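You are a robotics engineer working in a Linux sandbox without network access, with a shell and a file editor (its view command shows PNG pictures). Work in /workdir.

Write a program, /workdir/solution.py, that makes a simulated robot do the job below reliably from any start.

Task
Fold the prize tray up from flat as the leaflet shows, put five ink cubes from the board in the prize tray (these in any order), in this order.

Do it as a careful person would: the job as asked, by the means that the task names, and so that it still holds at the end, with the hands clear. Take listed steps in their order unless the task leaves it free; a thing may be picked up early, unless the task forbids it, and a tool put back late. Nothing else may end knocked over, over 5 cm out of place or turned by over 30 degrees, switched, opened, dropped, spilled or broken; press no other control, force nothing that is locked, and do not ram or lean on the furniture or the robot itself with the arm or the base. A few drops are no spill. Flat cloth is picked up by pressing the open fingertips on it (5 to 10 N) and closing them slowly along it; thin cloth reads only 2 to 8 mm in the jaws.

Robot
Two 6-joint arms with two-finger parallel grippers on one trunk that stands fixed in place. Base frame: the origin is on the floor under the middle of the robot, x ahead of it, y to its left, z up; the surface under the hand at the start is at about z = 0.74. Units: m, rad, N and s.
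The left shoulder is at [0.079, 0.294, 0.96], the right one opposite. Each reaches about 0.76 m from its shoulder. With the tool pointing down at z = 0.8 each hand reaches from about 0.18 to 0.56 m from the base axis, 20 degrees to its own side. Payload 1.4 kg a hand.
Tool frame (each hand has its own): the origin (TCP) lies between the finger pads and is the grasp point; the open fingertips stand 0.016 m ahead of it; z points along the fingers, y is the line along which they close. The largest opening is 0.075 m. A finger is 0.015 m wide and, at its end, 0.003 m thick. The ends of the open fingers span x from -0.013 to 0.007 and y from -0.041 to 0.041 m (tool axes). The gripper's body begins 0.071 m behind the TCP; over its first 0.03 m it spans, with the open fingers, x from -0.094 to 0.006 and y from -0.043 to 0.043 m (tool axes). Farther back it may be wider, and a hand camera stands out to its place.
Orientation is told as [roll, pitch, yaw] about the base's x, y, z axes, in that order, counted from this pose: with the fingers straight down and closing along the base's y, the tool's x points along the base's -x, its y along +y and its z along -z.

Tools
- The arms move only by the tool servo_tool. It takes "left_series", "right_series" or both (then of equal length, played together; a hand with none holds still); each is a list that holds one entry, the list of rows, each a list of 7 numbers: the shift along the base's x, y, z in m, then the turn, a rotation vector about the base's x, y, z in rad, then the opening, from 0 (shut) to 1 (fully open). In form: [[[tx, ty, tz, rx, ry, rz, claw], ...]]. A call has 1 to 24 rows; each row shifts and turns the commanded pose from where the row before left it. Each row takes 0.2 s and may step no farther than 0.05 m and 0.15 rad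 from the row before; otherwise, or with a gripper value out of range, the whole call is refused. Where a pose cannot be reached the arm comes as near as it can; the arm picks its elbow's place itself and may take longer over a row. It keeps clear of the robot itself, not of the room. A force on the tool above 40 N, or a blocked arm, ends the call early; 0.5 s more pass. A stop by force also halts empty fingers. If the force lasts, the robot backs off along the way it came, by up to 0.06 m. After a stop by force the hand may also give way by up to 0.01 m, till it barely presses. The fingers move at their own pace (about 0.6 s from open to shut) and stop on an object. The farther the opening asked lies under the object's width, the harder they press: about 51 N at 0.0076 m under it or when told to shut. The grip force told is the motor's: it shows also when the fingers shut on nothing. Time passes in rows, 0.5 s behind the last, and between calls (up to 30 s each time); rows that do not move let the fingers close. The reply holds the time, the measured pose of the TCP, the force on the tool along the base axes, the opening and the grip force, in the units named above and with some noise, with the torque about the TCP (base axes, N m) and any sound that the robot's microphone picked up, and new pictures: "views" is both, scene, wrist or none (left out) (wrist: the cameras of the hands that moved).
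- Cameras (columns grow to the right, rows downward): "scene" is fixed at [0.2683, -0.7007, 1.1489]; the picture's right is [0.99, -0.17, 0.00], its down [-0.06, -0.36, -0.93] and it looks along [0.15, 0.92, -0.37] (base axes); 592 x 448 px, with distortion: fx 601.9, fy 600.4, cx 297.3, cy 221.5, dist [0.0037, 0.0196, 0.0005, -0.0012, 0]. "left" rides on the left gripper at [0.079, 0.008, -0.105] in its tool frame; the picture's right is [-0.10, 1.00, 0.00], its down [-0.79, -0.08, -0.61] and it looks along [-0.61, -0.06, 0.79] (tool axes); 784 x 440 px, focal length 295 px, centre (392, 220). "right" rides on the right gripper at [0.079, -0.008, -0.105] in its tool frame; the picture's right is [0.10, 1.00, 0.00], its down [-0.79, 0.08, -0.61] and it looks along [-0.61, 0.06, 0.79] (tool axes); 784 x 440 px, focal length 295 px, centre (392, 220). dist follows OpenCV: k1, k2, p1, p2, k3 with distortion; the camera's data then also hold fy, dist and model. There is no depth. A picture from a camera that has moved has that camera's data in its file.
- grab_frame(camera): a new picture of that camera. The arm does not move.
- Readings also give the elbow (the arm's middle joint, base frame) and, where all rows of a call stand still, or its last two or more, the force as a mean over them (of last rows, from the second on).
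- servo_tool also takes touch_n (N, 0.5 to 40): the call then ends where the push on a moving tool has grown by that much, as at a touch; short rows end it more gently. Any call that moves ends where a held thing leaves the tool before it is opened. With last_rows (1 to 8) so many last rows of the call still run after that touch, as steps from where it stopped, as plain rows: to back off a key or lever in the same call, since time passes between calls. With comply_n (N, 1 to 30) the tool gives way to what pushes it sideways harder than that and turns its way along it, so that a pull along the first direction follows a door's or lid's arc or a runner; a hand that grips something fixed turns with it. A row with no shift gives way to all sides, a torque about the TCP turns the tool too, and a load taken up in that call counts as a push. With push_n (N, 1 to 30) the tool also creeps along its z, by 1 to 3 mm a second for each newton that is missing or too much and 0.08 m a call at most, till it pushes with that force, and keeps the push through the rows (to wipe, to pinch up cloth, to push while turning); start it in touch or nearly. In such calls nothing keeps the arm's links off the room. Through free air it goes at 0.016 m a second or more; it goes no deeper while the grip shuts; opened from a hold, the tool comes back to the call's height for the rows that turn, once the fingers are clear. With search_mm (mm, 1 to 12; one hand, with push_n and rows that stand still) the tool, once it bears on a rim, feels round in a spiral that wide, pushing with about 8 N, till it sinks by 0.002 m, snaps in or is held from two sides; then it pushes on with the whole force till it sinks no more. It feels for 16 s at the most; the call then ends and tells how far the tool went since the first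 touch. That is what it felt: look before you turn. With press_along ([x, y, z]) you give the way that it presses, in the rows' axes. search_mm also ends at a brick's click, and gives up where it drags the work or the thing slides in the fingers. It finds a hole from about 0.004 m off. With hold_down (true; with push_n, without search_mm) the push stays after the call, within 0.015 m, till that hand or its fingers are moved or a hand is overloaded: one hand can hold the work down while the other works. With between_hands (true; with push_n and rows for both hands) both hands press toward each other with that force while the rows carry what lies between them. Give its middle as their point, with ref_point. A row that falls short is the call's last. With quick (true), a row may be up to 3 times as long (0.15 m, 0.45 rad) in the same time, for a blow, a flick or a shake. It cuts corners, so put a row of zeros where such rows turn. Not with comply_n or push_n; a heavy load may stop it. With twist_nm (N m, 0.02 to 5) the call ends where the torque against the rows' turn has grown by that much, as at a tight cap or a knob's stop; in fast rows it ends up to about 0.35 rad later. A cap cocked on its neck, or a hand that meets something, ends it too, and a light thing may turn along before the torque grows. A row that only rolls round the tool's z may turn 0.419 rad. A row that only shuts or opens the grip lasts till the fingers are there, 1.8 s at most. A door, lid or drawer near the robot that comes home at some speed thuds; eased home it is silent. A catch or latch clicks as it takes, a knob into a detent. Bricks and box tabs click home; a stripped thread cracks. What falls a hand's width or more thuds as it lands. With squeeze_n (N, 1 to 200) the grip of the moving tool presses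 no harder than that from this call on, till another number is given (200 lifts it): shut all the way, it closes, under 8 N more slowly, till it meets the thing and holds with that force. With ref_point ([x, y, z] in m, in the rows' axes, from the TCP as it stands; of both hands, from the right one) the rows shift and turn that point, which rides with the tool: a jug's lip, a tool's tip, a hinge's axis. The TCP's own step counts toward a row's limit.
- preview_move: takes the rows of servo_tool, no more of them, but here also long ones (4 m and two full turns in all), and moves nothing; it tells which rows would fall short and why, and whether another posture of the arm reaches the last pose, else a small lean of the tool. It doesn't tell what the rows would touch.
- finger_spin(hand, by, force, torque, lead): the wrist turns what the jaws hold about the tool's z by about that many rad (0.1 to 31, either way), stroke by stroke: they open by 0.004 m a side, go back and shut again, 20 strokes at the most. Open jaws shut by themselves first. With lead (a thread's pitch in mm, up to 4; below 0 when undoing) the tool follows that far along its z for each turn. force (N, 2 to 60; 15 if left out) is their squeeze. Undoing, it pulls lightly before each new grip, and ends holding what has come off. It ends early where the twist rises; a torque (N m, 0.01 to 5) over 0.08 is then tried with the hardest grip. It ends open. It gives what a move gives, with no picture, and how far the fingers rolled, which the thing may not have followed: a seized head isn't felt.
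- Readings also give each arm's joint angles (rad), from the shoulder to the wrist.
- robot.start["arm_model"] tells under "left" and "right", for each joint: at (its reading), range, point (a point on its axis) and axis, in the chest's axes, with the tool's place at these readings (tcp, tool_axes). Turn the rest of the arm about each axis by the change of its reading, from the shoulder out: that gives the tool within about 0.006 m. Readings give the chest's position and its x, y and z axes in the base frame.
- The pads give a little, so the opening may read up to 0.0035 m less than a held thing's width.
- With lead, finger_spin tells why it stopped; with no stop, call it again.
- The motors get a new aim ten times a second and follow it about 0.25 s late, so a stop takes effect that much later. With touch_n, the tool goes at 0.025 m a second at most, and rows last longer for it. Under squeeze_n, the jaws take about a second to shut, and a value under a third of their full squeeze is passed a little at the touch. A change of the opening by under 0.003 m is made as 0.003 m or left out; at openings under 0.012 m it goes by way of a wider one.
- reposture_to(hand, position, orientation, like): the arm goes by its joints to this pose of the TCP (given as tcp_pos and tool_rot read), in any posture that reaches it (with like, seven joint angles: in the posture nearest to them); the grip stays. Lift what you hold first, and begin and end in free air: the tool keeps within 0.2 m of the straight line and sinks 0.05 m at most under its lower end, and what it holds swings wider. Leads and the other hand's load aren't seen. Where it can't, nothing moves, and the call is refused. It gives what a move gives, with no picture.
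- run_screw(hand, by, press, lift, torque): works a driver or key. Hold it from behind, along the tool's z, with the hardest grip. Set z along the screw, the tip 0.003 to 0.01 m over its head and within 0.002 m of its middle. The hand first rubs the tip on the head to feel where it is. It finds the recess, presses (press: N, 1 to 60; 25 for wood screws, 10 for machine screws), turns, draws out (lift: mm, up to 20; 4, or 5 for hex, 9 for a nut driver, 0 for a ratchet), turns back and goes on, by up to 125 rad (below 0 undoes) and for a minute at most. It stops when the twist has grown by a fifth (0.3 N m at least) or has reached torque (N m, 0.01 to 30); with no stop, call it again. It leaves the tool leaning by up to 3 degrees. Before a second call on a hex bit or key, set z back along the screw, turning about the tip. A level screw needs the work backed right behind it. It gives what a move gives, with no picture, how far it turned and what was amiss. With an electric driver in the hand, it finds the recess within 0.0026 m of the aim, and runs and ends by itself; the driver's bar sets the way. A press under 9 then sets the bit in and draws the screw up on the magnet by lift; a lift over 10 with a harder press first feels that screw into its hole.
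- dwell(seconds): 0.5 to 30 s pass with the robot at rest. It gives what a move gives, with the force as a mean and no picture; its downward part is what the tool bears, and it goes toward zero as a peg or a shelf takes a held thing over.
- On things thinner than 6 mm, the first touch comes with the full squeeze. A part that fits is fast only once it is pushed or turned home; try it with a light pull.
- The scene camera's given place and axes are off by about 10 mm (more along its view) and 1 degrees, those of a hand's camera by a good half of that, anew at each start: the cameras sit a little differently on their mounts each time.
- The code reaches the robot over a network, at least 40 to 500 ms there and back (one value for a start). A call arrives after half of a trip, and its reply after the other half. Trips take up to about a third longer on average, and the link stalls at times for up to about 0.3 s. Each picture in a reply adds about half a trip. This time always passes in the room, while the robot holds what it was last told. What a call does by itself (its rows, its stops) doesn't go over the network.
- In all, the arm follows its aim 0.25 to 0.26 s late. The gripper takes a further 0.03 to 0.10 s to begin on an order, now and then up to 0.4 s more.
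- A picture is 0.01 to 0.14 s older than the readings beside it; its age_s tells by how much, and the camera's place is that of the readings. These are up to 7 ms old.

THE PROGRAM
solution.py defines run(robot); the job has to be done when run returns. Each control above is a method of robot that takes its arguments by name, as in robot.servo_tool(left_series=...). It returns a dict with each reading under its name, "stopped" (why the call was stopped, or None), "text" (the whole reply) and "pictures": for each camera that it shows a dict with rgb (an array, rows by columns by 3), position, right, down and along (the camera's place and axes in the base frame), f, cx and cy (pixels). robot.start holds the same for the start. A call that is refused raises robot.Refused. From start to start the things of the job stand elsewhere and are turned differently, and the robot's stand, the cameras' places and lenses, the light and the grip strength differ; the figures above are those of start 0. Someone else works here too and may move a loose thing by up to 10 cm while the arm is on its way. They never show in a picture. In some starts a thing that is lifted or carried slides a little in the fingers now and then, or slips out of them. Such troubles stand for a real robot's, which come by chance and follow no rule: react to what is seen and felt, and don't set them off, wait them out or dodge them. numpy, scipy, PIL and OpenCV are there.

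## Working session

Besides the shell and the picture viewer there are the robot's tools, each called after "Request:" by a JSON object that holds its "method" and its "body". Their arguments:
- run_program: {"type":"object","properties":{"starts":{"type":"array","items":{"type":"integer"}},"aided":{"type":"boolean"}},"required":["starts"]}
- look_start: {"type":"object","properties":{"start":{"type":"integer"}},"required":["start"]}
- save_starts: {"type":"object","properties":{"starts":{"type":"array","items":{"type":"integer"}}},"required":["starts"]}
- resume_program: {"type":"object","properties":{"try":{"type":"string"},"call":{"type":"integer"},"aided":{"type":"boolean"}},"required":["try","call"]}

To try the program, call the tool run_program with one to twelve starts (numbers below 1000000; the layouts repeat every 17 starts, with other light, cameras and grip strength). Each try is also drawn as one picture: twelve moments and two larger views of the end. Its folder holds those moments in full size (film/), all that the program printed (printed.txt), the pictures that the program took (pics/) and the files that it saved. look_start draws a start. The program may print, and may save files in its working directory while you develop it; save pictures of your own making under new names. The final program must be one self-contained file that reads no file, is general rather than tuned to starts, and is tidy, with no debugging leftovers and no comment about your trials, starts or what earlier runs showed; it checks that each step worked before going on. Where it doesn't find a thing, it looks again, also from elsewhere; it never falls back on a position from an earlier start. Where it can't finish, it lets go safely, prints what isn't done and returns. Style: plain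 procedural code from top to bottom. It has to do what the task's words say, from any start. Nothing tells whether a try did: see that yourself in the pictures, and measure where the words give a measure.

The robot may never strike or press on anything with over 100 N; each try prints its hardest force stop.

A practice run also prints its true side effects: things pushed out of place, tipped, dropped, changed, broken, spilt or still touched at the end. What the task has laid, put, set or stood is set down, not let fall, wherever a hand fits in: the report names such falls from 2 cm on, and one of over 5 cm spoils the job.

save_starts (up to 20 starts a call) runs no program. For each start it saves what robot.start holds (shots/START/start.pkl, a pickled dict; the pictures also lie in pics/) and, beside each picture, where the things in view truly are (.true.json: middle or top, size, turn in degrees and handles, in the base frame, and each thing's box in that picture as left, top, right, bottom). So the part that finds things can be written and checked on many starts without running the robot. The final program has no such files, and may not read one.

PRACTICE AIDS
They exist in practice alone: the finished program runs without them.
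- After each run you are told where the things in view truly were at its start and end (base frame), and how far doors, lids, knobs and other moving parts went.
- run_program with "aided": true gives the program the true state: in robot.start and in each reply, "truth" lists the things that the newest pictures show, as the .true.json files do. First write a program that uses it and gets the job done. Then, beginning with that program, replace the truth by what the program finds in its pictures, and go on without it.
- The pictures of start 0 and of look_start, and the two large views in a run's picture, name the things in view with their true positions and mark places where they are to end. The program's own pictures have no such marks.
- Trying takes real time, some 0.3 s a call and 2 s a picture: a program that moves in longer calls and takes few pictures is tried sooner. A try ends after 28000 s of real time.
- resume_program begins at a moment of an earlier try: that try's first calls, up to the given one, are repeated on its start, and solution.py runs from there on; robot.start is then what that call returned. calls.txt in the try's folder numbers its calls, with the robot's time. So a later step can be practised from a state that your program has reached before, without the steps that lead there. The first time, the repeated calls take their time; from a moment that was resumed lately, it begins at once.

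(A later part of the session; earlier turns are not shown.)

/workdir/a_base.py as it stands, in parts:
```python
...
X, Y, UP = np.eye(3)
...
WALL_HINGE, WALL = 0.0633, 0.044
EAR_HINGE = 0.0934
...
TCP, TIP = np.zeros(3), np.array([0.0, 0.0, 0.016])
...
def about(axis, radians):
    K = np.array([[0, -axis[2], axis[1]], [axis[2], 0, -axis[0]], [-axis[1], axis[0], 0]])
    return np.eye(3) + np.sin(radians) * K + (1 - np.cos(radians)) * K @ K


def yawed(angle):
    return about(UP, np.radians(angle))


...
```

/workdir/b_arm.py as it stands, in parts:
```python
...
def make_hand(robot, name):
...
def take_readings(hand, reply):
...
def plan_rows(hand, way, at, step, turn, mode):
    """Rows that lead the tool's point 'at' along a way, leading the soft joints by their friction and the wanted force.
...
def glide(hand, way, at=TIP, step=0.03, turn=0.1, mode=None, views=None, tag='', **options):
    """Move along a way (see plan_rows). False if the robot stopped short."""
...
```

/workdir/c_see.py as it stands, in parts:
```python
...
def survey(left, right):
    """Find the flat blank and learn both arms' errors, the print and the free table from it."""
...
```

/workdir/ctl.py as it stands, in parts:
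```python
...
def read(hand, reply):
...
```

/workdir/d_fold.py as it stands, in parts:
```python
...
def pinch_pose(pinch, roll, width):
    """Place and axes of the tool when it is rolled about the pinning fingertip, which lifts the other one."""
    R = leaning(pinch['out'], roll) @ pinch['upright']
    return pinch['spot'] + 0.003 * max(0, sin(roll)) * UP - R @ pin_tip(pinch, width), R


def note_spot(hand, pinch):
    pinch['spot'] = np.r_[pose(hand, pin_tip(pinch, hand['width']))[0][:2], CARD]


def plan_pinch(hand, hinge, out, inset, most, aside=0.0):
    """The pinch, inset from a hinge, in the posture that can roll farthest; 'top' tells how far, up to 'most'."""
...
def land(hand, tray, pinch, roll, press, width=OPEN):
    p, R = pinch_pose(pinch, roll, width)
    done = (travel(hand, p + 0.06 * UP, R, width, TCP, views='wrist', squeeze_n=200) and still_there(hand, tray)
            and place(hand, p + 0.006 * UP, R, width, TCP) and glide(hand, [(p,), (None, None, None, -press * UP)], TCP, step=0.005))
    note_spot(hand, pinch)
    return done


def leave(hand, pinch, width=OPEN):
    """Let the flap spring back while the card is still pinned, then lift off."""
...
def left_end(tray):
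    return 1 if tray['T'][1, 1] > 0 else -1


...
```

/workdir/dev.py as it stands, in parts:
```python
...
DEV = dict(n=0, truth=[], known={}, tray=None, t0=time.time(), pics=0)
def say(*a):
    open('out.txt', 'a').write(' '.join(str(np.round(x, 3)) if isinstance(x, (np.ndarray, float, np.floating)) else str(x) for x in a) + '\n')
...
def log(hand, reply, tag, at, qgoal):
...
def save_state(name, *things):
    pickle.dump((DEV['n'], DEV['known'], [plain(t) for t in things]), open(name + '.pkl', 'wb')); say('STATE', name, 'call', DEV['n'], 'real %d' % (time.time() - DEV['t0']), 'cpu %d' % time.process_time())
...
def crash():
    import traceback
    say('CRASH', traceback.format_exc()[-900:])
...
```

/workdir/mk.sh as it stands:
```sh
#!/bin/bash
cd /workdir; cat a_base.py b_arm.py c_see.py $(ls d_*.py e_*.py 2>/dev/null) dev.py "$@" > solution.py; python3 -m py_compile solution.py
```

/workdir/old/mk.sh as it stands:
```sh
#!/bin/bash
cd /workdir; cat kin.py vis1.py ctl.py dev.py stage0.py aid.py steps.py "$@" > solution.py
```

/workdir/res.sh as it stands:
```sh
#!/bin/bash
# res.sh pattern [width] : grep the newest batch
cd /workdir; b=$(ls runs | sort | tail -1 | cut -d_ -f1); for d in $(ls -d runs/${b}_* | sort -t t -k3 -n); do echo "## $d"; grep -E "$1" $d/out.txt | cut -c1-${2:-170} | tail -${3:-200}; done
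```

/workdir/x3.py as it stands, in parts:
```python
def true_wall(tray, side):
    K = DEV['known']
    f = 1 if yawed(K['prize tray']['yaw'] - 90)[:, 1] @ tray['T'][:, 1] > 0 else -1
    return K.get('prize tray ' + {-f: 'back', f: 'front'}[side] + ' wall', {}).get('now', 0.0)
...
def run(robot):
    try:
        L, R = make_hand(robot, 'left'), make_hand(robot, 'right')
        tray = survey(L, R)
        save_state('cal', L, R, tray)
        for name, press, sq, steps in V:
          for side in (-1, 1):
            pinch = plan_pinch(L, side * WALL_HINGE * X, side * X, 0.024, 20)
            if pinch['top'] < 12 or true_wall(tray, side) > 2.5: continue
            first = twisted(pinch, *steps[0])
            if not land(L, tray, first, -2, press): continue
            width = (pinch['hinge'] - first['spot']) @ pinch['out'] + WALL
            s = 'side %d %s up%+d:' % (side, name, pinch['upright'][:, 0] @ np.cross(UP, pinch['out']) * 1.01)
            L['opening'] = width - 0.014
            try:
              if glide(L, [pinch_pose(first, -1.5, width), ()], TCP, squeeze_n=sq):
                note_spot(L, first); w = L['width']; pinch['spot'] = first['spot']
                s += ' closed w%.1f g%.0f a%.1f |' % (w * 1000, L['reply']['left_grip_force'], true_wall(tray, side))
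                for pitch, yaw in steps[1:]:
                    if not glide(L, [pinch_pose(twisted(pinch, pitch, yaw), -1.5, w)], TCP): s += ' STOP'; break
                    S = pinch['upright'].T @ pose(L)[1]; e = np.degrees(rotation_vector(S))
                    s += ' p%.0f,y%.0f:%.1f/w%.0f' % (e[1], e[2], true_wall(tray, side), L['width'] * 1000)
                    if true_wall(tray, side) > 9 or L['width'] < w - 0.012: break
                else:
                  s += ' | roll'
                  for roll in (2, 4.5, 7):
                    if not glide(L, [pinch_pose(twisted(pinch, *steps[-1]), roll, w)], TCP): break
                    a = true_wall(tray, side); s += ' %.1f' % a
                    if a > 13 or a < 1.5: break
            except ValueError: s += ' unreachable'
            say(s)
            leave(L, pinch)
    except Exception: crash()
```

Request:
{"method": "run_program", "body": {"starts": [0,16], "aided": true}}

```text
start 0: the program ran to its end; ended at 265 s after 162 calls; force stops 0; side effects: none; picture: runs/051_start0/film.png
truly, at the start (base frame, m): prize tray middle [0.366, 0.193, 0.741], turned -110.0 degrees; ink cube middle [0.405, -0.149, 0.76], turned -88.0 degrees; prize tray inside top [0.369, 0.191, 0.742], turned -110.0 degrees; ink cube middle [0.405, -0.071, 0.76], turned -94.0 degrees; ink cube middle [0.325, -0.071, 0.76], turned -87.0 degrees; ink cube middle [0.325, -0.149, 0.76], turned -95.0 degrees; ink cube middle [0.485, -0.11, 0.76], turned -86.0 degrees; prize tray front wall middle [0.285, 0.222, 0.741], turned to 0.0 degrees (shut 90.0, open 0.0); board middle [0.405, -0.11, 0.745], turned -90.0 degrees; prize tray back wall middle [0.446, 0.164, 0.741], turned to 0.0 degrees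 (shut 90.0, open 0.0); prize tray right outer wall middle [0.326, 0.082, 0.741], turned to 0.0 degrees (shut 90.0, open 0.0); prize tray right front ear middle [0.246, 0.107, 0.741], turned to 0.0 degrees (shut 90.0, open 0.0); prize tray right wall top middle [0.318, 0.059, 0.741], turned to 0.0 degrees (shut 90.0, open 0.0); prize tray left outer wall middle [0.405, 0.304, 0.741], turned to 0.0 degrees (shut 90.0, open 0.0); prize tray right back ear middle [0.404, 0.05, 0.741], turned to 0.0 degrees (shut 90.0, open 0.0); prize tray left front ear middle [0.327, 0.335, 0.741], turned to 0.0 degrees (shut 90.0, open 0.0)
truly, at the end (base frame, m): prize tray middle [0.355, 0.201, 0.741], turned -109.0 degrees; ink cube middle [0.405, -0.149, 0.76], turned -88.0 degrees; prize tray inside top [0.359, 0.199, 0.742], turned -109.0 degrees; ink cube middle [0.405, -0.071, 0.76], turned -94.0 degrees; ink cube middle [0.325, -0.071, 0.76], turned -87.0 degrees; ink cube middle [0.325, -0.149, 0.76], turned -95.0 degrees; ink cube middle [0.485, -0.11, 0.76], turned -86.0 degrees; prize tray back wall middle [0.436, 0.172, 0.741], turned to 0.0 degrees (shut 90.0, open 0.0); prize tray left back ear middle [0.474, 0.287, 0.741], turned to 0.3 degrees (shut 90.0, open 0.0); prize tray right back ear middle [0.394, 0.059, 0.741], turned to 0.1 degrees (shut 90.0, open 0.0); prize tray left outer wall middle [0.394, 0.312, 0.741], turned to 0.2 degrees (shut 90.0, open 0.0); prize tray right outer wall middle [0.316, 0.089, 0.741], turned to 0.2 degrees (shut 90.0, open 0.0); prize tray left wall top middle [0.402, 0.335, 0.741], turned to -0.0 degrees (shut 90.0, open 0.0); prize tray right wall top middle [0.308, 0.066, 0.741], turned to -0.0 degrees (shut 90.0, open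 0.0); prize tray front wall middle [0.274, 0.229, 0.741], turned to 0.6 degrees (shut 90.0, open 0.0); prize tray left inner wall middle [0.41, 0.357, 0.741], turned to -0.0 degrees (shut 90.0, open 0.0)
truly, parts that move: prize tray front wall turns from 90 (shut) to 0 (open) degrees: 0 at the start, -0.1 to 13.6 on the way, 0.6 at the end; prize tray back wall turns from 90 (shut) to 0 (open) degrees: 0 at the start, 0 to 10.7 on the way, 0 at the end; prize tray right outer wall turns from 90 (shut) to 0 (open) degrees: 0 at the start, 0 to 0.5 on the way, 0.2 at the end; prize tray right front ear turns from 90 (shut) to 0 (open) degrees: 0 at the start, 0 to 0.3 on the way, 0.3 at the end; prize tray right wall top turns from 90 (shut) to 0 (open) degrees: 0 at the start, 0 to 0 on the way, -0 at the end; prize tray left outer wall turns from 90 (shut) to 0 (open) degrees: 0 at the start, 0 to 0.3 on the way, 0.2 at the end; prize tray right back ear turns from 90 (shut) to 0 (open) degrees: 0 at the start, 0 to 0.3 on the way, 0.1 at the end; prize tray left front ear turns from 90 (shut) to 0 (open) degrees: 0 at the start, 0 to 0.2 on the way, 0.2 at the end

start 16: the program ran to its end; ended at 263 s after 154 calls; force stops 0; side effects: none; picture: runs/051_start16/film.png
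truly, at the start (base frame, m): prize tray middle [0.427, 0.168, 0.741], turned -28.0 degrees; ink cube middle [0.418, -0.197, 0.76], turned -97.0 degrees; prize tray inside top [0.428, 0.171, 0.742], turned -28.0 degrees; ink cube middle [0.43, -0.12, 0.76], turned -103.0 degrees; ink cube middle [0.503, -0.171, 0.76], turned -95.0 degrees; ink cube middle [0.339, -0.185, 0.76], turned -104.0 degrees; ink cube middle [0.351, -0.108, 0.76], turned -96.0 degrees; prize tray left front ear middle [0.28, 0.151, 0.741], turned to 0.0 degrees (shut 90.0, open 0.0); prize tray front wall middle [0.386, 0.092, 0.741], turned to 0.0 degrees (shut 90.0, open 0.0); prize tray left outer wall middle [0.322, 0.223, 0.741], turned to 0.0 degrees (shut 90.0, open 0.0); prize tray left wall top middle [0.301, 0.235, 0.741], turned to 0.0 degrees (shut 90.0, open 0.0); prize tray left inner wall middle [0.28, 0.246, 0.741], turned to 0.0 degrees (shut 90.0, open 0.0); board middle [0.424, -0.159, 0.745], turned -99.0 degrees; prize tray left back ear middle [0.359, 0.299, 0.741], turned to 0.0 degrees (shut 90.0, open 0.0); prize tray back wall middle [0.467, 0.243, 0.741], turned to -0.0 degrees (shut 90.0, open 0.0); prize tray right front ear middle [0.494, 0.037, 0.741], turned to 0.0 degrees (shut 90.0, open 0.0)
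truly, at the end (base frame, m): prize tray middle [0.415, 0.164, 0.741], turned -29.0 degrees; ink cube middle [0.418, -0.197, 0.76], turned -97.0 degrees; prize tray inside top [0.417, 0.167, 0.742], turned -29.0 degrees; ink cube middle [0.43, -0.12, 0.76], turned -103.0 degrees; ink cube middle [0.503, -0.171, 0.76], turned -95.0 degrees; ink cube middle [0.339, -0.185, 0.76], turned -104.0 degrees; ink cube middle [0.351, -0.108, 0.76], turned -96.0 degrees; prize tray back wall middle [0.456, 0.239, 0.741], turned to 0.1 degrees (shut 90.0, open 0.0); prize tray right back ear middle [0.562, 0.179, 0.741], turned to 0.1 degrees (shut 90.0, open 0.0); prize tray left back ear middle [0.35, 0.296, 0.741], turned to 0.5 degrees (shut 90.0, open 0.0); prize tray right outer wall middle [0.518, 0.107, 0.741], turned to 0.0 degrees (shut 90.0, open 0.0); prize tray left outer wall middle [0.312, 0.221, 0.741], turned to 0.4 degrees (shut 90.0, open 0.0); prize tray right wall top middle [0.539, 0.095, 0.741], turned to -0.0 degrees (shut 90.0, open 0.0); prize tray left wall top middle [0.29, 0.233, 0.741], turned to -0.0 degrees (shut 90.0, open 0.0); prize tray front wall middle [0.373, 0.089, 0.741], turned to 0.6 degrees (shut 90.0, open 0.0); prize tray right inner wall middle [0.56, 0.083, 0.741], turned to -0.0 degrees (shut 90.0, open 0.0)
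truly, parts that move: prize tray left front ear turns from 90 (shut) to 0 (open) degrees: 0 at the start, 0 to 0.5 on the way, 0.5 at the end; prize tray front wall turns from 90 (shut) to 0 (open) degrees: 0 at the start, 0 to 14.5 on the way, 0.6 at the end; prize tray left outer wall turns from 90 (shut) to 0 (open) degrees: 0 at the start, 0 to 0.4 on the way, 0.4 at the end; prize tray left wall top turns from 90 (shut) to 0 (open) degrees: 0 at the start, 0 to 0 on the way, -0 at the end; prize tray left inner wall turns from 90 (shut) to 0 (open) degrees: 0 at the start, 0 to 0 on the way, -0 at the end; prize tray left back ear turns from 90 (shut) to 0 (open) degrees: 0 at the start, 0 to 0.5 on the way, 0.5 at the end; prize tray back wall turns from 90 (shut) to 0 (open) degrees: -0 at the start, -0 to 11.9 on the way, 0.1 at the end; prize tray right front ear turns from 90 (shut) to 0 (open) degrees: 0 at the start, 0 to 0.4 on the way, 0.4 at the end
```

```bash
cd /workdir; ./res.sh "side|CRASH|Error|STOP" 230
```

```text
## runs/051_start0
side -1 rock17 up+1: closed w69.2 g14 a0.8 | p10,y0:0.8/w69 p-10,y0:0.8/w68 p10,y0:0.6/w68 p-10,y0:0.5/w67 p-1,y0:0.7/w67 | roll 0.7
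side 1 rock17 up-1: closed w64.2 g14 a0.5 | p-9,y-0:1.3/w63 p9,y-1:0.4/w58 p-9,y-1:1.8/w57 p8,y-1:0.3/w57 p0,y-1:1.0/w57 | roll 5.6 0.2
side -1 rub17 up+1: closed w64.2 g14 a0.6 | p-1,y-7:0.3/w58 p1,y7:0.8/w58 p-1,y-7:0.4/w56 p1,y7:0.6/w56 p-0,y0:0.4/w54 | roll 4.6 0.7
side 1 rub17 up-1: closed w65.0 g14 a0.5 | p-0,y-7:0.5/w65 p-0,y6:0.1/w61 p-1,y-7:0.8/w60 p-0,y6:0.4/w57 p-1,y0:1.0/w57 | roll 0.0
side -1 walkA up+1: closed w65.4 g14 a0.9 | p13,y-4:4.7/w64 p15,y6:1.5/w62 p1,y6:1.0/w59 | roll 6.8 10.3 13.6
side 1 walkA up-1: closed w67.6 g12 a0.1 | p-13,y-4:0.6/w66 p-14,y6:0.7/w64 p-1,y7:0.9/w64 | roll 0.9
side -1 walkB up+1: closed w65.4 g12 a0.1 | p-13,y-5:0.3/w60 p-13,y6:-0.0/w58 p1,y7:-0.1/w54 | roll 0.0
side 1 walkB up-1: closed w66.1 g7 a1.5 | p13,y-5:1.0/w61 p13,y5:0.6/w56 p-1,y5:0.6/w56 | roll 0.0
side -1 rock10 up+1: closed w64.2 g14 a0.7 | p10,y0:2.1/w64 p-10,y-0:0.9/w59 p10,y0:1.0/w59 p-9,y0:0.7/w58 p0,y-0:0.7/w58 | roll 5.2 8.6 0.0
side 1 rock10 up-1: closed w66.9 g9 a0.3 | p-8,y-0:0.9/w67 p10,y-0:1.0/w62 p-9,y-1:2.9/w61 p9,y-1:0.4/w61 p1,y-1:1.0/w61 | roll 0.8
side -1 rock22 up+1: closed w66.1 g14 a0.1 | p6,y1:0.1/w62 p-5,y0:0.8/w57 p6,y1:0.6/w57 p-5,y0:0.6/w56 p1,y0:0.6/w56 | roll 4.9 0.7
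side 1 rock22 up-1: closed w67.6 g19 a1.8 | p-5,y0:2.1/w68 p5,y0:1.4/w67 p-5,y0:3.4/w64 p5,y-0:1.6/w62 p1,y-0:2.1/w62 | roll 7.0 10.7 0.0
## runs/051_start16
side -1 rock17 up-1: closed w65.4 g9 a-0.0 | p-10,y0:1.0/w58 p9,y0:2.1/w52
side 1 rock17 up+1: closed w68.2 g12 a0.2 | p10,y1:0.6/w63 p-10,y0:1.7/w62 p10,y0:0.9/w60 p-10,y0:1.4/w59 p0,y-0:0.4/w58 | roll 4.3 8.1 10.9
side -1 rub17 up-1: closed w68.2 g12 a0.5 | p2,y-7:0.4/w62 p0,y7:0.4/w60 p2,y-7:0.2/w56
side 1 rub17 up+1: closed w68.2 g12 a0.1 | p-0,y-6:0.1/w68 p1,y7:0.1/w62 p0,y-7:0.3/w60 p1,y6:0.3/w57 p0,y1:0.6/w56 | roll 2.8 1.1
side -1 walkA up-1: closed w67.6 g6 a0.5 | p-14,y-5:4.4/w65 p-15,y5:3.0/w60 p-1,y6:3.1/w60 | roll 7.8 10.8 14.5
side 1 walkA up+1: closed w68.5 g12 a0.9 | p14,y-4:5.3/w63 p16,y6:1.1/w57 p2,y6:1.1/w57 | roll 4.8 8.5 11.9
side -1 walkB up-1: closed w69.1 g8 a0.0 | p14,y-5:0.6/w63 p13,y6:-0.0/w55
side 1 walkB up+1: closed w68.2 g14 a0.1 | p-13,y-5:0.0/w68 p-13,y5:0.1/w68 p1,y5:0.0/w68 | roll 4.5 0.2
side -1 rock10 up-1: closed w65.7 g12 a0.1 | p-10,y-0:1.3/w65 p10,y-0:1.3/w60 p-10,y-0:1.2/w59 p10,y-1:0.8/w58 p-0,y-0:0.0/w58 | roll 4.0 6.9 10.7
side 1 rock10 up+1: closed w67.6 g13 a0.3 | p10,y0:1.7/w62 p-10,y0:1.8/w62 p10,y0:0.7/w61 p-10,y0:1.3/w61 p-0,y-0:0.3/w60 | roll 4.1 7.4 10.3
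side -1 rock22 up-1: closed w66.7 g16 a0.0 | p-6,y-0:0.9/w59 p7,y-0:1.1/w55
side 1 rock22 up+1: closed w68.2 g18 a0.1 | p6,y0:0.2/w64 p-6,y-0:0.2/w63 p6,y-0:0.2/w60 p-6,y-0:0.3/w60 p0,y-0:0.1/w60 | roll 4.3 7.9 0.0
```

```bash
cd /workdir
python3 - <<'E'
s=open('x3.py').read()
a=s.index("V = ["); b=s.index("def run")
s=s[:a]+"""V = [('st 5/15 sq10', 18, 10, 1, 5, 15), ('sl 5/15 sq10', 18, 10, -1, 5, 15), ('st 3/20 sq10', 18, 10, 1, 3, 20), ('sl 3/20 sq10', 18, 10, -1, 3, 20),
     ('st 4/20 sq7', 15, 7, 1, 4, 20), ('sl 4/20 sq7', 15, 7, -1, 4, 20), ('st 4/20 sq14', 19, 14, 1, 4, 20), ('sl 4/20 sq14', 19, 14, -1, 4, 20), ('last', 18, 10, 1, 4, 20)]
"""+s[b:]
s=s.replace("for name, press, sq, steps in V:","for name, press, sq, k, yw, pt in V:")
s=s.replace("            first = twisted","            k1 = k * np.sign(pinch['upright'][:, 0] @ np.cross(UP, pinch['out'])); steps = [(0, k1 * yw), (k1 * pt, k1 * yw)]\n            first = twisted")
s=s.replace("if true_wall(tray, side) > 9 or L['width'] < w - 0.012: break","pass")
s=s.replace("for roll in (2, 4.5, 7):","for roll in (1, 3.5, 6, 8.5, 12, 16, 20, 24, 28):").replace("if a > 13 or a < 1.5: break","if (a > 13 and name != 'last') or a < 1.5: break")
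s=s.replace("s += ' %.1f' % a","s += ' %.1f/w%.0f' % (a, L['width'] * 1000)")
s=s.replace("true_wall(tray, side) > 2.5: continue","true_wall(tray, side) > 3: continue").replace("s = 'side %d %s up%+d:' % (","s = 'rest %.1f ' % true_wall(tray, side) + 'side %d %s up%+d:' % (")
open('x3.py','w').write(s)
E
./mk.sh x3.py
```

```text
(no output)
```

Request:
{"method": "run_program", "body": {"starts": [0,16], "aided": true}}

```text
start 0: the program ran to its end; ended at 311 s after 190 calls; force stops 0; side effects: none; picture: runs/052_start0/film.png
truly, at the start (base frame, m): prize tray middle [0.366, 0.193, 0.741], turned -110.0 degrees; ink cube middle [0.405, -0.149, 0.76], turned -88.0 degrees; prize tray inside top [0.369, 0.191, 0.742], turned -110.0 degrees; ink cube middle [0.405, -0.071, 0.76], turned -94.0 degrees; ink cube middle [0.325, -0.071, 0.76], turned -87.0 degrees; ink cube middle [0.325, -0.149, 0.76], turned -95.0 degrees; ink cube middle [0.485, -0.11, 0.76], turned -86.0 degrees; prize tray front wall middle [0.285, 0.222, 0.741], turned to 0.0 degrees (shut 90.0, open 0.0); board middle [0.405, -0.11, 0.745], turned -90.0 degrees; prize tray back wall middle [0.446, 0.164, 0.741], turned to 0.0 degrees (shut 90.0, open 0.0); prize tray right outer wall middle [0.326, 0.082, 0.741], turned to 0.0 degrees (shut 90.0, open 0.0); prize tray right front ear middle [0.246, 0.107, 0.741], turned to 0.0 degrees (shut 90.0, open 0.0); prize tray right wall top middle [0.318, 0.059, 0.741], turned to 0.0 degrees (shut 90.0, open 0.0); prize tray left outer wall middle [0.405, 0.304, 0.741], turned to 0.0 degrees (shut 90.0, open 0.0); prize tray right back ear middle [0.404, 0.05, 0.741], turned to 0.0 degrees (shut 90.0, open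 0.0); prize tray left front ear middle [0.327, 0.335, 0.741], turned to 0.0 degrees (shut 90.0, open 0.0)
truly, at the end (base frame, m): prize tray middle [0.353, 0.201, 0.741], turned -110.0 degrees; ink cube middle [0.405, -0.149, 0.76], turned -88.0 degrees; prize tray inside top [0.357, 0.2, 0.742], turned -110.0 degrees; ink cube middle [0.405, -0.071, 0.76], turned -94.0 degrees; ink cube middle [0.325, -0.071, 0.76], turned -87.0 degrees; ink cube middle [0.325, -0.149, 0.76], turned -95.0 degrees; ink cube middle [0.485, -0.11, 0.76], turned -86.0 degrees; prize tray back wall middle [0.433, 0.173, 0.741], turned to 0.2 degrees (shut 90.0, open 0.0); prize tray left back ear middle [0.473, 0.287, 0.741], turned to 0.2 degrees (shut 90.0, open 0.0); prize tray right back ear middle [0.391, 0.059, 0.741], turned to 0.4 degrees (shut 90.0, open 0.0); prize tray left outer wall middle [0.392, 0.312, 0.741], turned to 0.1 degrees (shut 90.0, open 0.0); prize tray right outer wall middle [0.313, 0.09, 0.741], turned to 0.3 degrees (shut 90.0, open 0.0); prize tray left wall top middle [0.401, 0.335, 0.741], turned to -0.0 degrees (shut 90.0, open 0.0); prize tray right wall top middle [0.305, 0.067, 0.741], turned to -0.0 degrees (shut 90.0, open 0.0); prize tray front wall middle [0.272, 0.23, 0.741], turned to 0.7 degrees (shut 90.0, open 0.0); prize tray left inner wall middle [0.409, 0.358, 0.741], turned to -0.0 degrees (shut 90.0, open 0.0)
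truly, parts that move: prize tray front wall turns from 90 (shut) to 0 (open) degrees: 0 at the start, 0 to 12.7 on the way, 0.7 at the end; prize tray back wall turns from 90 (shut) to 0 (open) degrees: 0 at the start, 0 to 10.3 on the way, 0.2 at the end; prize tray right outer wall turns from 90 (shut) to 0 (open) degrees: 0 at the start, 0 to 0.5 on the way, 0.3 at the end; prize tray right front ear turns from 90 (shut) to 0 (open) degrees: 0 at the start, 0 to 0.4 on the way, 0.3 at the end; prize tray right wall top turns from 90 (shut) to 0 (open) degrees: 0 at the start, 0 to 0 on the way, -0 at the end; prize tray left outer wall turns from 90 (shut) to 0 (open) degrees: 0 at the start, 0 to 0.1 on the way, 0.1 at the end; prize tray right back ear turns from 90 (shut) to 0 (open) degrees: 0 at the start, 0 to 0.4 on the way, 0.4 at the end; prize tray left front ear turns from 90 (shut) to 0 (open) degrees: 0 at the start, 0 to 0.2 on the way, 0.2 at the end

start 16: the program ran to its end; ended at 331 s after 204 calls; force stops 0; side effects: none; picture: runs/052_start16/film.png
truly, at the start (base frame, m): prize tray middle [0.427, 0.168, 0.741], turned -28.0 degrees; ink cube middle [0.418, -0.197, 0.76], turned -97.0 degrees; prize tray inside top [0.428, 0.171, 0.742], turned -28.0 degrees; ink cube middle [0.43, -0.12, 0.76], turned -103.0 degrees; ink cube middle [0.503, -0.171, 0.76], turned -95.0 degrees; ink cube middle [0.339, -0.185, 0.76], turned -104.0 degrees; ink cube middle [0.351, -0.108, 0.76], turned -96.0 degrees; prize tray left front ear middle [0.28, 0.151, 0.741], turned to 0.0 degrees (shut 90.0, open 0.0); prize tray front wall middle [0.386, 0.092, 0.741], turned to 0.0 degrees (shut 90.0, open 0.0); prize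 tray left outer wall middle [0.322, 0.223, 0.741], turned to 0.0 degrees (shut 90.0, open 0.0); prize tray left wall top middle [0.301, 0.235, 0.741], turned to 0.0 degrees (shut 90.0, open 0.0); prize tray left inner wall middle [0.28, 0.246, 0.741], turned to 0.0 degrees (shut 90.0, open 0.0); board middle [0.424, -0.159, 0.745], turned -99.0 degrees; prize tray left back ear middle [0.359, 0.299, 0.741], turned to 0.0 degrees (shut 90.0, open 0.0); prize tray back wall middle [0.467, 0.243, 0.741], turned to -0.0 degrees (shut 90.0, open 0.0); prize tray right front ear middle [0.494, 0.037, 0.741], turned to 0.0 degrees (shut 90.0, open 0.0)
truly, at the end (base frame, m): prize tray middle [0.422, 0.174, 0.741], turned -28.0 degrees; ink cube middle [0.418, -0.197, 0.76], turned -97.0 degrees; prize tray inside top [0.424, 0.178, 0.742], turned -28.0 degrees; ink cube middle [0.43, -0.12, 0.76], turned -103.0 degrees; ink cube middle [0.503, -0.171, 0.76], turned -95.0 degrees; ink cube middle [0.339, -0.185, 0.76], turned -104.0 degrees; ink cube middle [0.351, -0.108, 0.76], turned -96.0 degrees; prize tray back wall middle [0.462, 0.25, 0.741], turned to 0.1 degrees (shut 90.0, open 0.0); prize tray right back ear middle [0.569, 0.192, 0.741], turned to 0.4 degrees (shut 90.0, open 0.0); prize tray left back ear middle [0.355, 0.305, 0.741], turned to 0.3 degrees (shut 90.0, open 0.0); prize tray right outer wall middle [0.526, 0.119, 0.741], turned to 0.1 degrees (shut 90.0, open 0.0); prize tray left outer wall middle [0.318, 0.23, 0.741], turned to 0.3 degrees (shut 90.0, open 0.0); prize tray right wall top middle [0.548, 0.108, 0.741], turned to -0.0 degrees (shut 90.0, open 0.0); prize tray left wall top middle [0.297, 0.241, 0.741], turned to -0.0 degrees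 (shut 90.0, open 0.0); prize tray front wall middle [0.382, 0.099, 0.741], turned to 0.3 degrees (shut 90.0, open 0.0); prize tray right inner wall middle [0.569, 0.096, 0.741], turned to -0.0 degrees (shut 90.0, open 0.0)
truly, parts that move: prize tray left front ear turns from 90 (shut) to 0 (open) degrees: 0 at the start, 0 to 0.4 on the way, 0.3 at the end; prize tray front wall turns from 90 (shut) to 0 (open) degrees: 0 at the start, 0 to 15 on the way, 0.3 at the end; prize tray left outer wall turns from 90 (shut) to 0 (open) degrees: 0 at the start, 0 to 0.3 on the way, 0.3 at the end; prize tray left wall top turns from 90 (shut) to 0 (open) degrees: 0 at the start, 0 to 0 on the way, -0 at the end; prize tray left inner wall turns from 90 (shut) to 0 (open) degrees: 0 at the start, 0 to 0 on the way, -0 at the end; prize tray left back ear turns from 90 (shut) to 0 (open) degrees: 0 at the start, 0 to 0.4 on the way, 0.3 at the end; prize tray back wall turns from 90 (shut) to 0 (open) degrees: -0 at the start, -0 to 13 on the way, 0.1 at the end; prize tray right front ear turns from 90 (shut) to 0 (open) degrees: 0 at the start, 0 to 0.4 on the way, 0.3 at the end
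```

```bash
cd /workdir; ./res.sh "side|CRASH|Error|STOP" 230
```

```text
## runs/052_start0
rest 0.0 side -1 st 5/15 sq10 up+1: closed w66.1 g14 a0.1 | p14,y-3:1.1/w65 | roll 3.2/w65 0.6/w52
rest -0.0 side 1 st 5/15 sq10 up-1: closed w67.6 g13 a1.3 | p14,y4:0.7/w64 | roll 3.8/w64 0.9/w55
rest 0.6 side -1 sl 5/15 sq10 up+1: closed w66.5 g13 a0.6 | p-14,y5:4.7/w58 | roll 8.5/w56 11.6/w56 0.0/w52
rest 0.8 side 1 sl 5/15 sq10 up-1: closed w66.1 g13 a1.1 | p-14,y-5:2.4/w62 | roll 0.7/w58
rest 0.1 side -1 st 3/20 sq10 up+1: closed w68.0 g6 a0.1 | p20,y-3:2.2/w64 | roll 4.1/w62 6.9/w62 0.3/w51
rest 0.3 side 1 st 3/20 sq10 up-1: closed w66.1 g12 a0.6 | p19,y2:2.3/w60 | roll 4.8/w60 8.4/w60 0.0/w56
rest 0.3 side -1 sl 3/20 sq10 up+1: closed w65.7 g14 a0.2 | p-19,y2:2.4/w64 | roll 5.8/w64 9.5/w62 12.7/w62 0.0/w53
rest 0.1 side 1 sl 3/20 sq10 up-1: closed w68.4 g12 a1.4 | p-19,y-2:2.9/w68 | roll 6.4/w67 8.8/w67 0.0/w57
rest 0.0 side -1 st 4/20 sq7 up+1: closed w63.8 g14 a0.1 | p20,y-3:1.8/w60 | roll 4.1/w60 6.8/w60 0.3/w52
rest 0.0 side 1 st 4/20 sq7 up-1: closed w66.1 g7 a0.7 | p20,y3:1.7/w61 | roll 5.0/w60 6.8/w60 0.2/w56
rest 0.3 side -1 sl 4/20 sq7 up+1: closed w65.7 g7 a0.2 | p-19,y4:1.3/w58 | roll 4.7/w56 8.2/w55 10.8/w54 0.0/w52
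rest 0.2 side 1 sl 4/20 sq7 up-1: closed w66.5 g6 a0.1 | p-19,y-3:0.4/w63 | roll 4.3/w63 0.7/w55
rest 0.1 side -1 st 4/20 sq14 up+1: closed w66.5 g11 a0.1 | p20,y-3:1.6/w63 | roll 4.2/w63 7.0/w63 0.2/w52
rest 0.7 side 1 st 4/20 sq14 up-1: closed w66.1 g12 a1.2 | p19,y3:1.9/w59 | roll 4.9/w58 7.6/w58 9.8/w58 0.0/w57
rest 0.2 side -1 sl 4/20 sq14 up+1: closed w67.6 g15 a0.5 | p-18,y4:2.2/w64 | roll 4.7/w64 0.4/w54
rest 0.1 side 1 sl 4/20 sq14 up-1: closed w66.5 g10 a0.4 | p-20,y-3:1.1/w62 | roll 5.2/w62 0.5/w56
rest 0.4 side -1 last up+1: closed w65.7 g14 a0.9 | p20,y-3:1.8/w64 | roll 3.9/w64 0.7/w62
rest 0.5 side 1 last up-1: closed w65.7 g7 a0.9 | p19,y3:2.2/w60 | roll 5.2/w58 7.9/w58 10.3/w58 0.0/w56
## runs/052_start16
rest 0.0 side -1 st 5/15 sq10 up-1: closed w66.3 g12 a0.1 | p15,y4:1.2/w58 | roll 1.4/w54
rest 0.1 side 1 st 5/15 sq10 up+1: closed w67.9 g11 a0.0 | p15,y-4:1.3/w63 | roll 2.3/w62 5.3/w62 0.8/w54
rest 0.9 side -1 sl 5/15 sq10 up-1: closed w66.7 g6 a0.9 | p-15,y-4:1.6/w59 | roll 3.2/w57 6.6/w56 0.5/w51
rest 0.6 side 1 sl 5/15 sq10 up+1: closed w67.6 g9 a0.4 | p-14,y5:4.4/w67 | roll 2.3/w63 5.5/w63 0.3/w57
rest 0.5 side -1 st 3/20 sq10 up-1: closed w67.0 g7 a0.4 | p20,y2:2.3/w60 | roll 4.1/w56 6.9/w56 9.8/w54 13.5/w53
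rest 0.3 side 1 st 3/20 sq10 up+1: closed w68.5 g15 a0.1 | p20,y-2:2.5/w64 | roll 4.1/w64 5.8/w59 9.0/w59 0.0/w57
rest 0.1 side -1 sl 3/20 sq10 up-1: closed w66.0 g9 a0.0 | p-20,y-2:2.6/w65 | roll 3.9/w65 7.6/w63 10.2/w63 0.0/w53
rest 0.2 side 1 sl 3/20 sq10 up+1: closed w68.2 g9 a0.4 | p-20,y2:2.5/w63 | roll 4.1/w59 7.7/w59 9.9/w59 13.0/w59 0.0/w53
rest 0.1 side -1 st 4/20 sq7 up-1: closed w67.6 g8 a-0.0 | p20,y3:1.3/w58 | roll 2.1/w57 1.0/w53
rest 0.2 side 1 st 4/20 sq7 up+1: closed w69.4 g5 a0.1 | p20,y-3:1.0/w64 | roll 2.5/w64 6.3/w64 0.3/w56
rest 0.9 side -1 sl 4/20 sq7 up-1: closed w69.4 g6 a0.9 | p-20,y-3:1.6/w61 | roll 2.7/w60 5.9/w60 8.4/w60 0.0/w55
rest 0.4 side 1 sl 4/20 sq7 up+1: closed w69.4 g4 a0.5 | p-20,y3:1.7/w66 | roll 3.4/w64 6.1/w64 0.3/w55
rest 0.3 side -1 st 4/20 sq14 up-1: closed w66.0 g11 a0.2 | p21,y3:1.7/w52 | roll 2.3/w52 5.0/w52 0.6/w51
rest 0.3 side 1 st 4/20 sq14 up+1: closed w68.2 g12 a0.0 | p19,y-3:1.9/w63 | roll 3.3/w63 5.9/w63 0.4/w54
rest 0.6 side -1 sl 4/20 sq14 up-1: closed w68.2 g13 a0.6 | p-20,y-3:6.4/w61 | roll 7.2/w61 11.5/w60 15.0/w60
rest 0.3 side 1 sl 4/20 sq14 up+1: closed w67.0 g13 a0.3 | p-20,y3:2.3/w60 | roll 4.1/w58 7.6/w58 9.9/w58 0.0/w56
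rest 0.2 side -1 last up-1: closed w66.0 g10 a0.0 | p20,y3:1.1/w58 | roll 2.7/w54 6.2/w54 8.7/w54 0.3/w52
rest 0.1 side 1 last up+1: closed w67.6 g8 a0.0 | p20,y-3:1.4/w60 | roll 2.7/w57 6.4/w57 9.5/w57 0.0/w55
```

```bash
cd /workdir
cat > x3.py <<'E'
def true_of(tray, side, end=0):
    K = DEV['known']
    f = 1 if yawed(K['prize tray']['yaw'] - 90)[:, 1] @ tray['T'][:, 1] > 0 else -1
    S, N = {-f: 'back', f: 'front'}, {-f: 'left', f: 'right'}
    return K.get('prize tray ' + ('%s %s ear' % (N[end], S[side]) if end else S[side] + ' wall'), {}).get('now', 0.0)
def twisted(pinch, pitch, yaw):
    return dict(pinch, out=yawed(yaw) @ pinch['out'], upright=yawed(yaw) @ about(pinch['out'], np.radians(pitch)) @ pinch['upright'])
SEAT = [(-2, 14, 20), (-5, 4, 23), (-0.5, 4, 20), (-0.5, 11, 20)]
V = [('seat1', 0, 0, 8, [(-2, 7, 8), (-5, 4, 22), (-0.5, 4, 20), (-0.5, 11, 20)]), ('seat2', 0, 0, 20, SEAT),
     ('cornerSt', -12, 4, 20, SEAT), ('cornerSl', 12, -4, 20, SEAT), ('quick', 0, 0, 20, [(-1.5, 13, 20)]), ('cornerSl0', 12, -4, 20, [(-2, 13, 20)]), ('cornerSt0', -12, 4, 20, [(-2, 13, 20)]), ('ear', 0, 0, 16, [(-1.5, 11, 16)])]
def run(robot):
    try:
        L, R = make_hand(robot, 'left'), make_hand(robot, 'right')
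        tray = survey(L, R)
        save_state('cal', L, R, tray)
        for name, pt, yw, press, seq in V:
          for side in (-1, 1):
            end = left_end(tray) * (name == 'ear')
            length = 0.06 if end else WALL
            pinch = plan_pinch(L, np.array([side * 0.08, end * EAR_HINGE, 0]), end * Y, 0.009, 30) if end else plan_pinch(L, side * WALL_HINGE * X, side * X, 0.024, 20)
            if pinch['top'] < 12 or true_of(tray, side, end) > 3: continue
            k = np.sign(pinch['upright'][:, 0] @ np.cross(UP, pinch['out']))
            P = twisted(pinch, k * pt, k * yw)
            s = 'rest %.1f side %d %s:' % (true_of(tray, side, end), side, name)
            try:
              if not land(L, tray, P, -2, press): continue
              w = (pinch['hinge'] - P['spot']) @ pinch['out'] + length
              for i, (roll, sq, pr) in enumerate(seq):
                L['opening'] = w - 0.014
                if not glide(L, [(*pinch_pose(P, roll, w), None, -pr * UP), ()], TCP, squeeze_n=sq): s += ' STOP'; break
                if i == 0: note_spot(L, P)
                w = L['width']
                s += ' w%.1f/g%.0f/a%.1f' % (w * 1000, L['reply']['left_grip_force'], true_of(tray, side, end))
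              else:
                s += ' | roll'
                for roll in (10, 16, 22, 28) if end else (9.5,) if name == 'quick' else (5, 7.5, 9.5):
                    if name == 'quick':
                        rows, states = plan_rows(L, [pinch_pose(P, roll, w)], TCP, 1, 1, None)
                        row = list(np.sum(rows, 0)[:6]) + [rows[-1][6]]
                        reply = robot.servo_tool(left_series=[[row]], quick=True); take_readings(L, reply); L.update(states[-1]); log(L, reply, '', TCP, None)
                    elif not glide(L, [pinch_pose(P, roll, w)], TCP, turn=0.14): break
                    a = true_of(tray, side, end); s += ' %.1f/w%.0f' % (a, L['width'] * 1000)
                    if (a > 14 and not end) or a < 1.5: break
            except ValueError: s += ' unreachable'
            say(s)
            leave(L, P)
    except Exception: crash()
E
./mk.sh x3.py
```

```text
(no output)
```

Request:
{"method": "run_program", "body": {"starts": [0,16], "aided": true}}

```text
start 0: the program ran to its end; ended at 244 s after 145 calls; force stops 1, the hardest at 40 N; side effects: none; picture: runs/053_start0/film.png
truly, at the start (base frame, m): prize tray middle [0.366, 0.193, 0.741], turned -110.0 degrees; ink cube middle [0.405, -0.149, 0.76], turned -88.0 degrees; prize tray inside top [0.369, 0.191, 0.742], turned -110.0 degrees; ink cube middle [0.405, -0.071, 0.76], turned -94.0 degrees; ink cube middle [0.325, -0.071, 0.76], turned -87.0 degrees; ink cube middle [0.325, -0.149, 0.76], turned -95.0 degrees; ink cube middle [0.485, -0.11, 0.76], turned -86.0 degrees; prize tray front wall middle [0.285, 0.222, 0.741], turned to 0.0 degrees (shut 90.0, open 0.0); board middle [0.405, -0.11, 0.745], turned -90.0 degrees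; prize tray back wall middle [0.446, 0.164, 0.741], turned to 0.0 degrees (shut 90.0, open 0.0); prize tray right outer wall middle [0.326, 0.082, 0.741], turned to 0.0 degrees (shut 90.0, open 0.0); prize tray right front ear middle [0.246, 0.107, 0.741], turned to 0.0 degrees (shut 90.0, open 0.0); prize tray right wall top middle [0.318, 0.059, 0.741], turned to 0.0 degrees (shut 90.0, open 0.0); prize tray left outer wall middle [0.405, 0.304, 0.741], turned to 0.0 degrees (shut 90.0, open 0.0); prize tray right back ear middle [0.404, 0.05, 0.741], turned to 0.0 degrees (shut 90.0, open 0.0); prize tray left front ear middle [0.327, 0.335, 0.741], turned to 0.0 degrees (shut 90.0, open 0.0)
truly, at the end (base frame, m): prize tray middle [0.339, 0.191, 0.741], turned -108.0 degrees; ink cube middle [0.405, -0.149, 0.76], turned -88.0 degrees; prize tray inside top [0.343, 0.19, 0.742], turned -108.0 degrees; ink cube middle [0.405, -0.071, 0.76], turned -94.0 degrees; ink cube middle [0.325, -0.071, 0.76], turned -87.0 degrees; ink cube middle [0.325, -0.149, 0.76], turned -95.0 degrees; ink cube middle [0.485, -0.11, 0.76], turned -86.0 degrees; prize tray left back ear middle [0.457, 0.279, 0.747], turned to 10.9 degrees (shut 90.0, open 0.0); prize tray left outer wall middle [0.377, 0.303, 0.741], turned to 0.3 degrees (shut 90.0, open 0.0); prize tray left wall top middle [0.384, 0.326, 0.741], turned to -0.1 degrees (shut 90.0, open 0.0); prize tray left inner wall middle [0.392, 0.349, 0.741], turned to -0.1 degrees (shut 90.0, open 0.0); prize tray back wall middle [0.42, 0.164, 0.742], turned to 3.2 degrees (shut 90.0, open 0.0); prize tray left front ear middle [0.298, 0.332, 0.744], turned to 4.9 degrees (shut 90.0, open 0.0); prize tray front wall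 middle [0.258, 0.218, 0.741], turned to 1.1 degrees (shut 90.0, open 0.0); leaf-stamped t-shirt middle [0.448, -0.356, 0.77], its own corners (two of the hem, then the upper outer ends) [[0.467, -0.308, 0.742], [0.462, -0.373, 0.741], [0.465, -0.44, 0.741], [0.409, -0.294, 0.741]], the middle of its top edge [0.437, -0.409, 0.767], 21% lying open; prize tray right back ear middle [0.38, 0.05, 0.742], turned to 0.3 degrees (shut 90.0, open 0.0)
truly, parts that move: prize tray front wall turns from 90 (shut) to 0 (open) degrees: 0 at the start, 0 to 16.4 on the way, 1.1 at the end; prize tray back wall turns from 90 (shut) to 0 (open) degrees: 0 at the start, 0 to 18.5 on the way, 3.2 at the end; prize tray right outer wall turns from 90 (shut) to 0 (open) degrees: 0 at the start, 0 to 0.6 on the way, 0.2 at the end; prize tray right front ear turns from 90 (shut) to 0 (open) degrees: 0 at the start, 0 to 0.6 on the way, 0.5 at the end; prize tray right wall top turns from 90 (shut) to 0 (open) degrees: 0 at the start, 0 to 0 on the way, -0 at the end; prize tray left outer wall turns from 90 (shut) to 0 (open) degrees: 0 at the start, 0 to 0.6 on the way, 0.3 at the end; prize tray right back ear turns from 90 (shut) to 0 (open) degrees: 0 at the start, 0 to 0.5 on the way, 0.3 at the end; prize tray left front ear turns from 90 (shut) to 0 (open) degrees: 0 at the start, 0 to 20.6 on the way, 4.9 at the end

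start 16: the program ran to its end; ended at 297 s after 179 calls; force stops 1, the hardest at 40 N; side effects: none; picture: runs/053_start16/film.png
truly, at the start (base frame, m): prize tray middle [0.427, 0.168, 0.741], turned -28.0 degrees; ink cube middle [0.418, -0.197, 0.76], turned -97.0 degrees; prize tray inside top [0.428, 0.171, 0.742], turned -28.0 degrees; ink cube middle [0.43, -0.12, 0.76], turned -103.0 degrees; ink cube middle [0.503, -0.171, 0.76], turned -95.0 degrees; ink cube middle [0.339, -0.185, 0.76], turned -104.0 degrees; ink cube middle [0.351, -0.108, 0.76], turned -96.0 degrees; prize tray left front ear middle [0.28, 0.151, 0.741], turned to 0.0 degrees (shut 90.0, open 0.0); prize tray front wall middle [0.386, 0.092, 0.741], turned to 0.0 degrees (shut 90.0, open 0.0); prize tray left outer wall middle [0.322, 0.223, 0.741], turned to 0.0 degrees (shut 90.0, open 0.0); prize tray left wall top middle [0.301, 0.235, 0.741], turned to 0.0 degrees (shut 90.0, open 0.0); prize tray left inner wall middle [0.28, 0.246, 0.741], turned to 0.0 degrees (shut 90.0, open 0.0); board middle [0.424, -0.159, 0.745], turned -99.0 degrees; prize tray left back ear middle [0.359, 0.299, 0.741], turned to 0.0 degrees (shut 90.0, open 0.0); prize tray back wall middle [0.467, 0.243, 0.741], turned to -0.0 degrees (shut 90.0, open 0.0); prize tray right front ear middle [0.494, 0.037, 0.741], turned to 0.0 degrees (shut 90.0, open 0.0)
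truly, at the end (base frame, m): prize tray middle [0.417, 0.167, 0.741], turned -27.0 degrees; ink cube middle [0.418, -0.197, 0.76], turned -97.0 degrees; prize tray inside top [0.419, 0.171, 0.742], turned -27.0 degrees; ink cube middle [0.43, -0.12, 0.76], turned -103.0 degrees; ink cube middle [0.503, -0.171, 0.76], turned -95.0 degrees; ink cube middle [0.339, -0.185, 0.76], turned -104.0 degrees; ink cube middle [0.351, -0.108, 0.76], turned -96.0 degrees; prize tray left back ear middle [0.348, 0.297, 0.743], turned to 3.9 degrees (shut 90.0, open 0.0); prize tray left outer wall middle [0.312, 0.221, 0.741], turned to 0.2 degrees (shut 90.0, open 0.0); prize tray left wall top middle [0.291, 0.232, 0.741], turned to -0.0 degrees (shut 90.0, open 0.0); prize tray left inner wall middle [0.27, 0.243, 0.741], turned to -0.0 degrees (shut 90.0, open 0.0); prize tray back wall middle [0.457, 0.243, 0.741], turned to 1.3 degrees (shut 90.0, open 0.0); prize tray left front ear middle [0.271, 0.148, 0.744], turned to 5.2 degrees (shut 90.0, open 0.0); prize tray front wall middle [0.378, 0.091, 0.742], turned to 1.5 degrees (shut 90.0, open 0.0); prize tray right back ear middle [0.563, 0.186, 0.742], turned to 0.1 degrees (shut 90.0, open 0.0); leaf-stamped t-shirt middle [0.498, -0.406, 0.77], its own corners (two of the hem, then the upper outer ends) [[0.517, -0.358, 0.742], [0.512, -0.423, 0.741], [0.515, -0.49, 0.741], [0.459, -0.344, 0.741]], the middle of its top edge [0.487, -0.459, 0.767], 21% lying open
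truly, parts that move: prize tray left front ear turns from 90 (shut) to 0 (open) degrees: 0 at the start, 0 to 17.4 on the way, 5.2 at the end; prize tray front wall turns from 90 (shut) to 0 (open) degrees: 0 at the start, 0 to 16.4 on the way, 1.5 at the end; prize tray left outer wall turns from 90 (shut) to 0 (open) degrees: 0 at the start, 0 to 0.3 on the way, 0.2 at the end; prize tray left wall top turns from 90 (shut) to 0 (open) degrees: 0 at the start, 0 to 0 on the way, -0 at the end; prize tray left inner wall turns from 90 (shut) to 0 (open) degrees: 0 at the start, 0 to 0 on the way, -0 at the end; prize tray left back ear turns from 90 (shut) to 0 (open) degrees: 0 at the start, 0 to 13.6 on the way, 3.9 at the end; prize tray back wall turns from 90 (shut) to 0 (open) degrees: -0 at the start, -0 to 15.8 on the way, 1.3 at the end; prize tray right front ear turns from 90 (shut) to 0 (open) degrees: 0 at the start, 0 to 0.4 on the way, 0.2 at the end
```

```bash
cd /workdir; ./res.sh "side|CRASH|Error|STOP" 230
```

```text
## runs/053_start0
rest 0.0 side -1 seat1: w65.0/g12/a0.7 w49.8/g0/a0.0 w46.0/g20/a5.0 w46.0/g11/a5.6 | roll 0.1/w33
rest -0.0 side 1 seat1: w60.8/g3/a0.9 w46.7/g0/a-0.0 w35.3/g0/a0.8 w22.4/g0/a0.7 | roll 0.6/w22
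41  l at -77,-0,19 e -2,-2,2 F 1,-0,0 w68.0 STOP stopped in row 2 (left hand): the force on the tool passed its limit a | 362,194,-109 
rest 0.2 side -1 seat2: STOP
rest 0.1 side 1 seat2: w66.1/g14/a0.1 w55.1/g0/a0.1 w46.4/g11/a5.6 w46.4/g11/a6.5 | roll 0.1/w33
rest 0.3 side -1 cornerSt: w66.5/g7/a0.4 w53.6/g0/a0.3 w49.8/g20/a4.6 w49.8/g10/a5.0 | roll 11.7/w50 14.8/w49
rest 0.1 side 1 cornerSt: w67.3/g14/a0.5 w52.8/g0/a0.5 w47.1/g12/a6.2 w47.1/g11/a6.6 | roll 13.0/w47 15.6/w47
rest 0.0 side -1 cornerSl: w67.6/g14/a0.1 w53.2/g0/a0.2 w49.0/g18/a5.2 w49.0/g11/a5.7 | roll 12.5/w49 0.1/w36
rest 0.4 side 1 cornerSl: w68.4/g11/a0.5 w54.3/g0/a0.5 w49.0/g12/a6.3 w49.0/g12/a6.5 | roll 12.6/w49 15.4/w49
rest 0.2 side -1 quick: w67.6/g14/a0.6 | roll 0.9/w54
rest 1.2 side 1 quick: w65.7/g8/a2.1 | roll 18.5/w65
rest 0.8 side -1 cornerSl0: w66.9/g8/a0.5 | roll 9.6/w66 13.4/w66 16.4/w66
rest 1.4 side -1 cornerSt0: w66.9/g8/a1.4 | roll 10.5/w66 14.2/w66
rest 0.3 side -1 ear: w67.6/g11/a0.6 | roll 13.6/w67 20.6/w67 4.9/w57 4.9/w57
rest 0.2 side 1 ear: w67.3/g12/a0.2 | roll 12.4/w67 19.2/w66 26.7/w58 32.0/w56
## runs/053_start16
rest 0.0 side -1 seat1: w62.6/g2/a0.0 w46.8/g0/a0.2 w42.2/g8/a1.7 w27.3/g0/a0.2 | roll 0.2/w27
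rest -0.0 side 1 seat1: w63.2/g4/a0.6 w49.9/g0/a1.1 w43.7/g8/a3.3 w43.7/g8/a4.0 | roll 9.6/w43 12.4/w43 14.1/w41
rest 0.2 side -1 seat2: w66.3/g11/a0.0 w52.7/g0/a0.3 w50.2/g3/a3.0 w47.7/g10/a3.9 | roll 10.2/w48 12.9/w48 15.0/w47
62  l at 75,1,25 e 13,1,4 F 1,0,1 w48.0 STOP stopped in row 1 (left hand): the force on the tool passed its limit a | 426,170,-27 
rest 0.2 side 1 seat2: w67.6/g15/a0.2 w56.1/g9/a0.9 w54.9/g3/a4.2 w52.4/g9/a4.8 | roll 11.8/w52
rest 0.2 side -1 cornerSt: w66.3/g11/a0.3 w52.1/g0/a0.4 w45.6/g12/a4.1 w45.6/g12/a4.6 | roll 10.1/w46 13.1/w45 15.1/w45
rest 0.6 side 1 cornerSt: w66.0/g8/a0.5 w52.7/g0/a0.5 w50.2/g4/a3.0 w48.0/g11/a4.6 | roll 10.0/w48 13.3/w48 15.4/w48
rest 0.8 side -1 cornerSl: w64.8/g8/a0.6 w54.2/g0/a0.6 w49.0/g3/a1.8 w46.5/g9/a3.0 | roll 9.3/w46 12.4/w46 14.6/w46
rest 1.1 side 1 cornerSl: w66.0/g11/a1.2 w51.2/g1/a2.1 w48.0/g5/a4.7 w45.9/g12/a5.3 | roll 11.7/w46 14.7/w46
rest 1.2 side -1 quick: w65.7/g12/a1.2 | roll 16.4/w64
rest 1.4 side 1 quick: w68.2/g9/a1.3 | roll 15.8/w67
rest 1.8 side -1 cornerSl0: w64.8/g8/a1.7 | roll 7.8/w62 11.3/w62 14.1/w62
rest 1.9 side 1 cornerSl0: w65.4/g8/a2.0 | roll 8.6/w62 12.2/w62 14.4/w62
rest 2.3 side -1 cornerSt0: w67.0/g11/a2.2 | roll 7.1/w64 10.8/w64 14.6/w62
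rest 2.1 side 1 cornerSt0: w65.7/g10/a1.9 | roll 9.3/w65 14.2/w64
rest 0.1 side -1 ear: w69.8/g11/a0.6 | roll 14.8/w69 17.4/w58 5.2/w57 5.2/w57
rest 0.2 side 1 ear: w68.5/g16/a0.4 | roll 13.6/w67 3.8/w54 3.8/w54 3.8/w54
```

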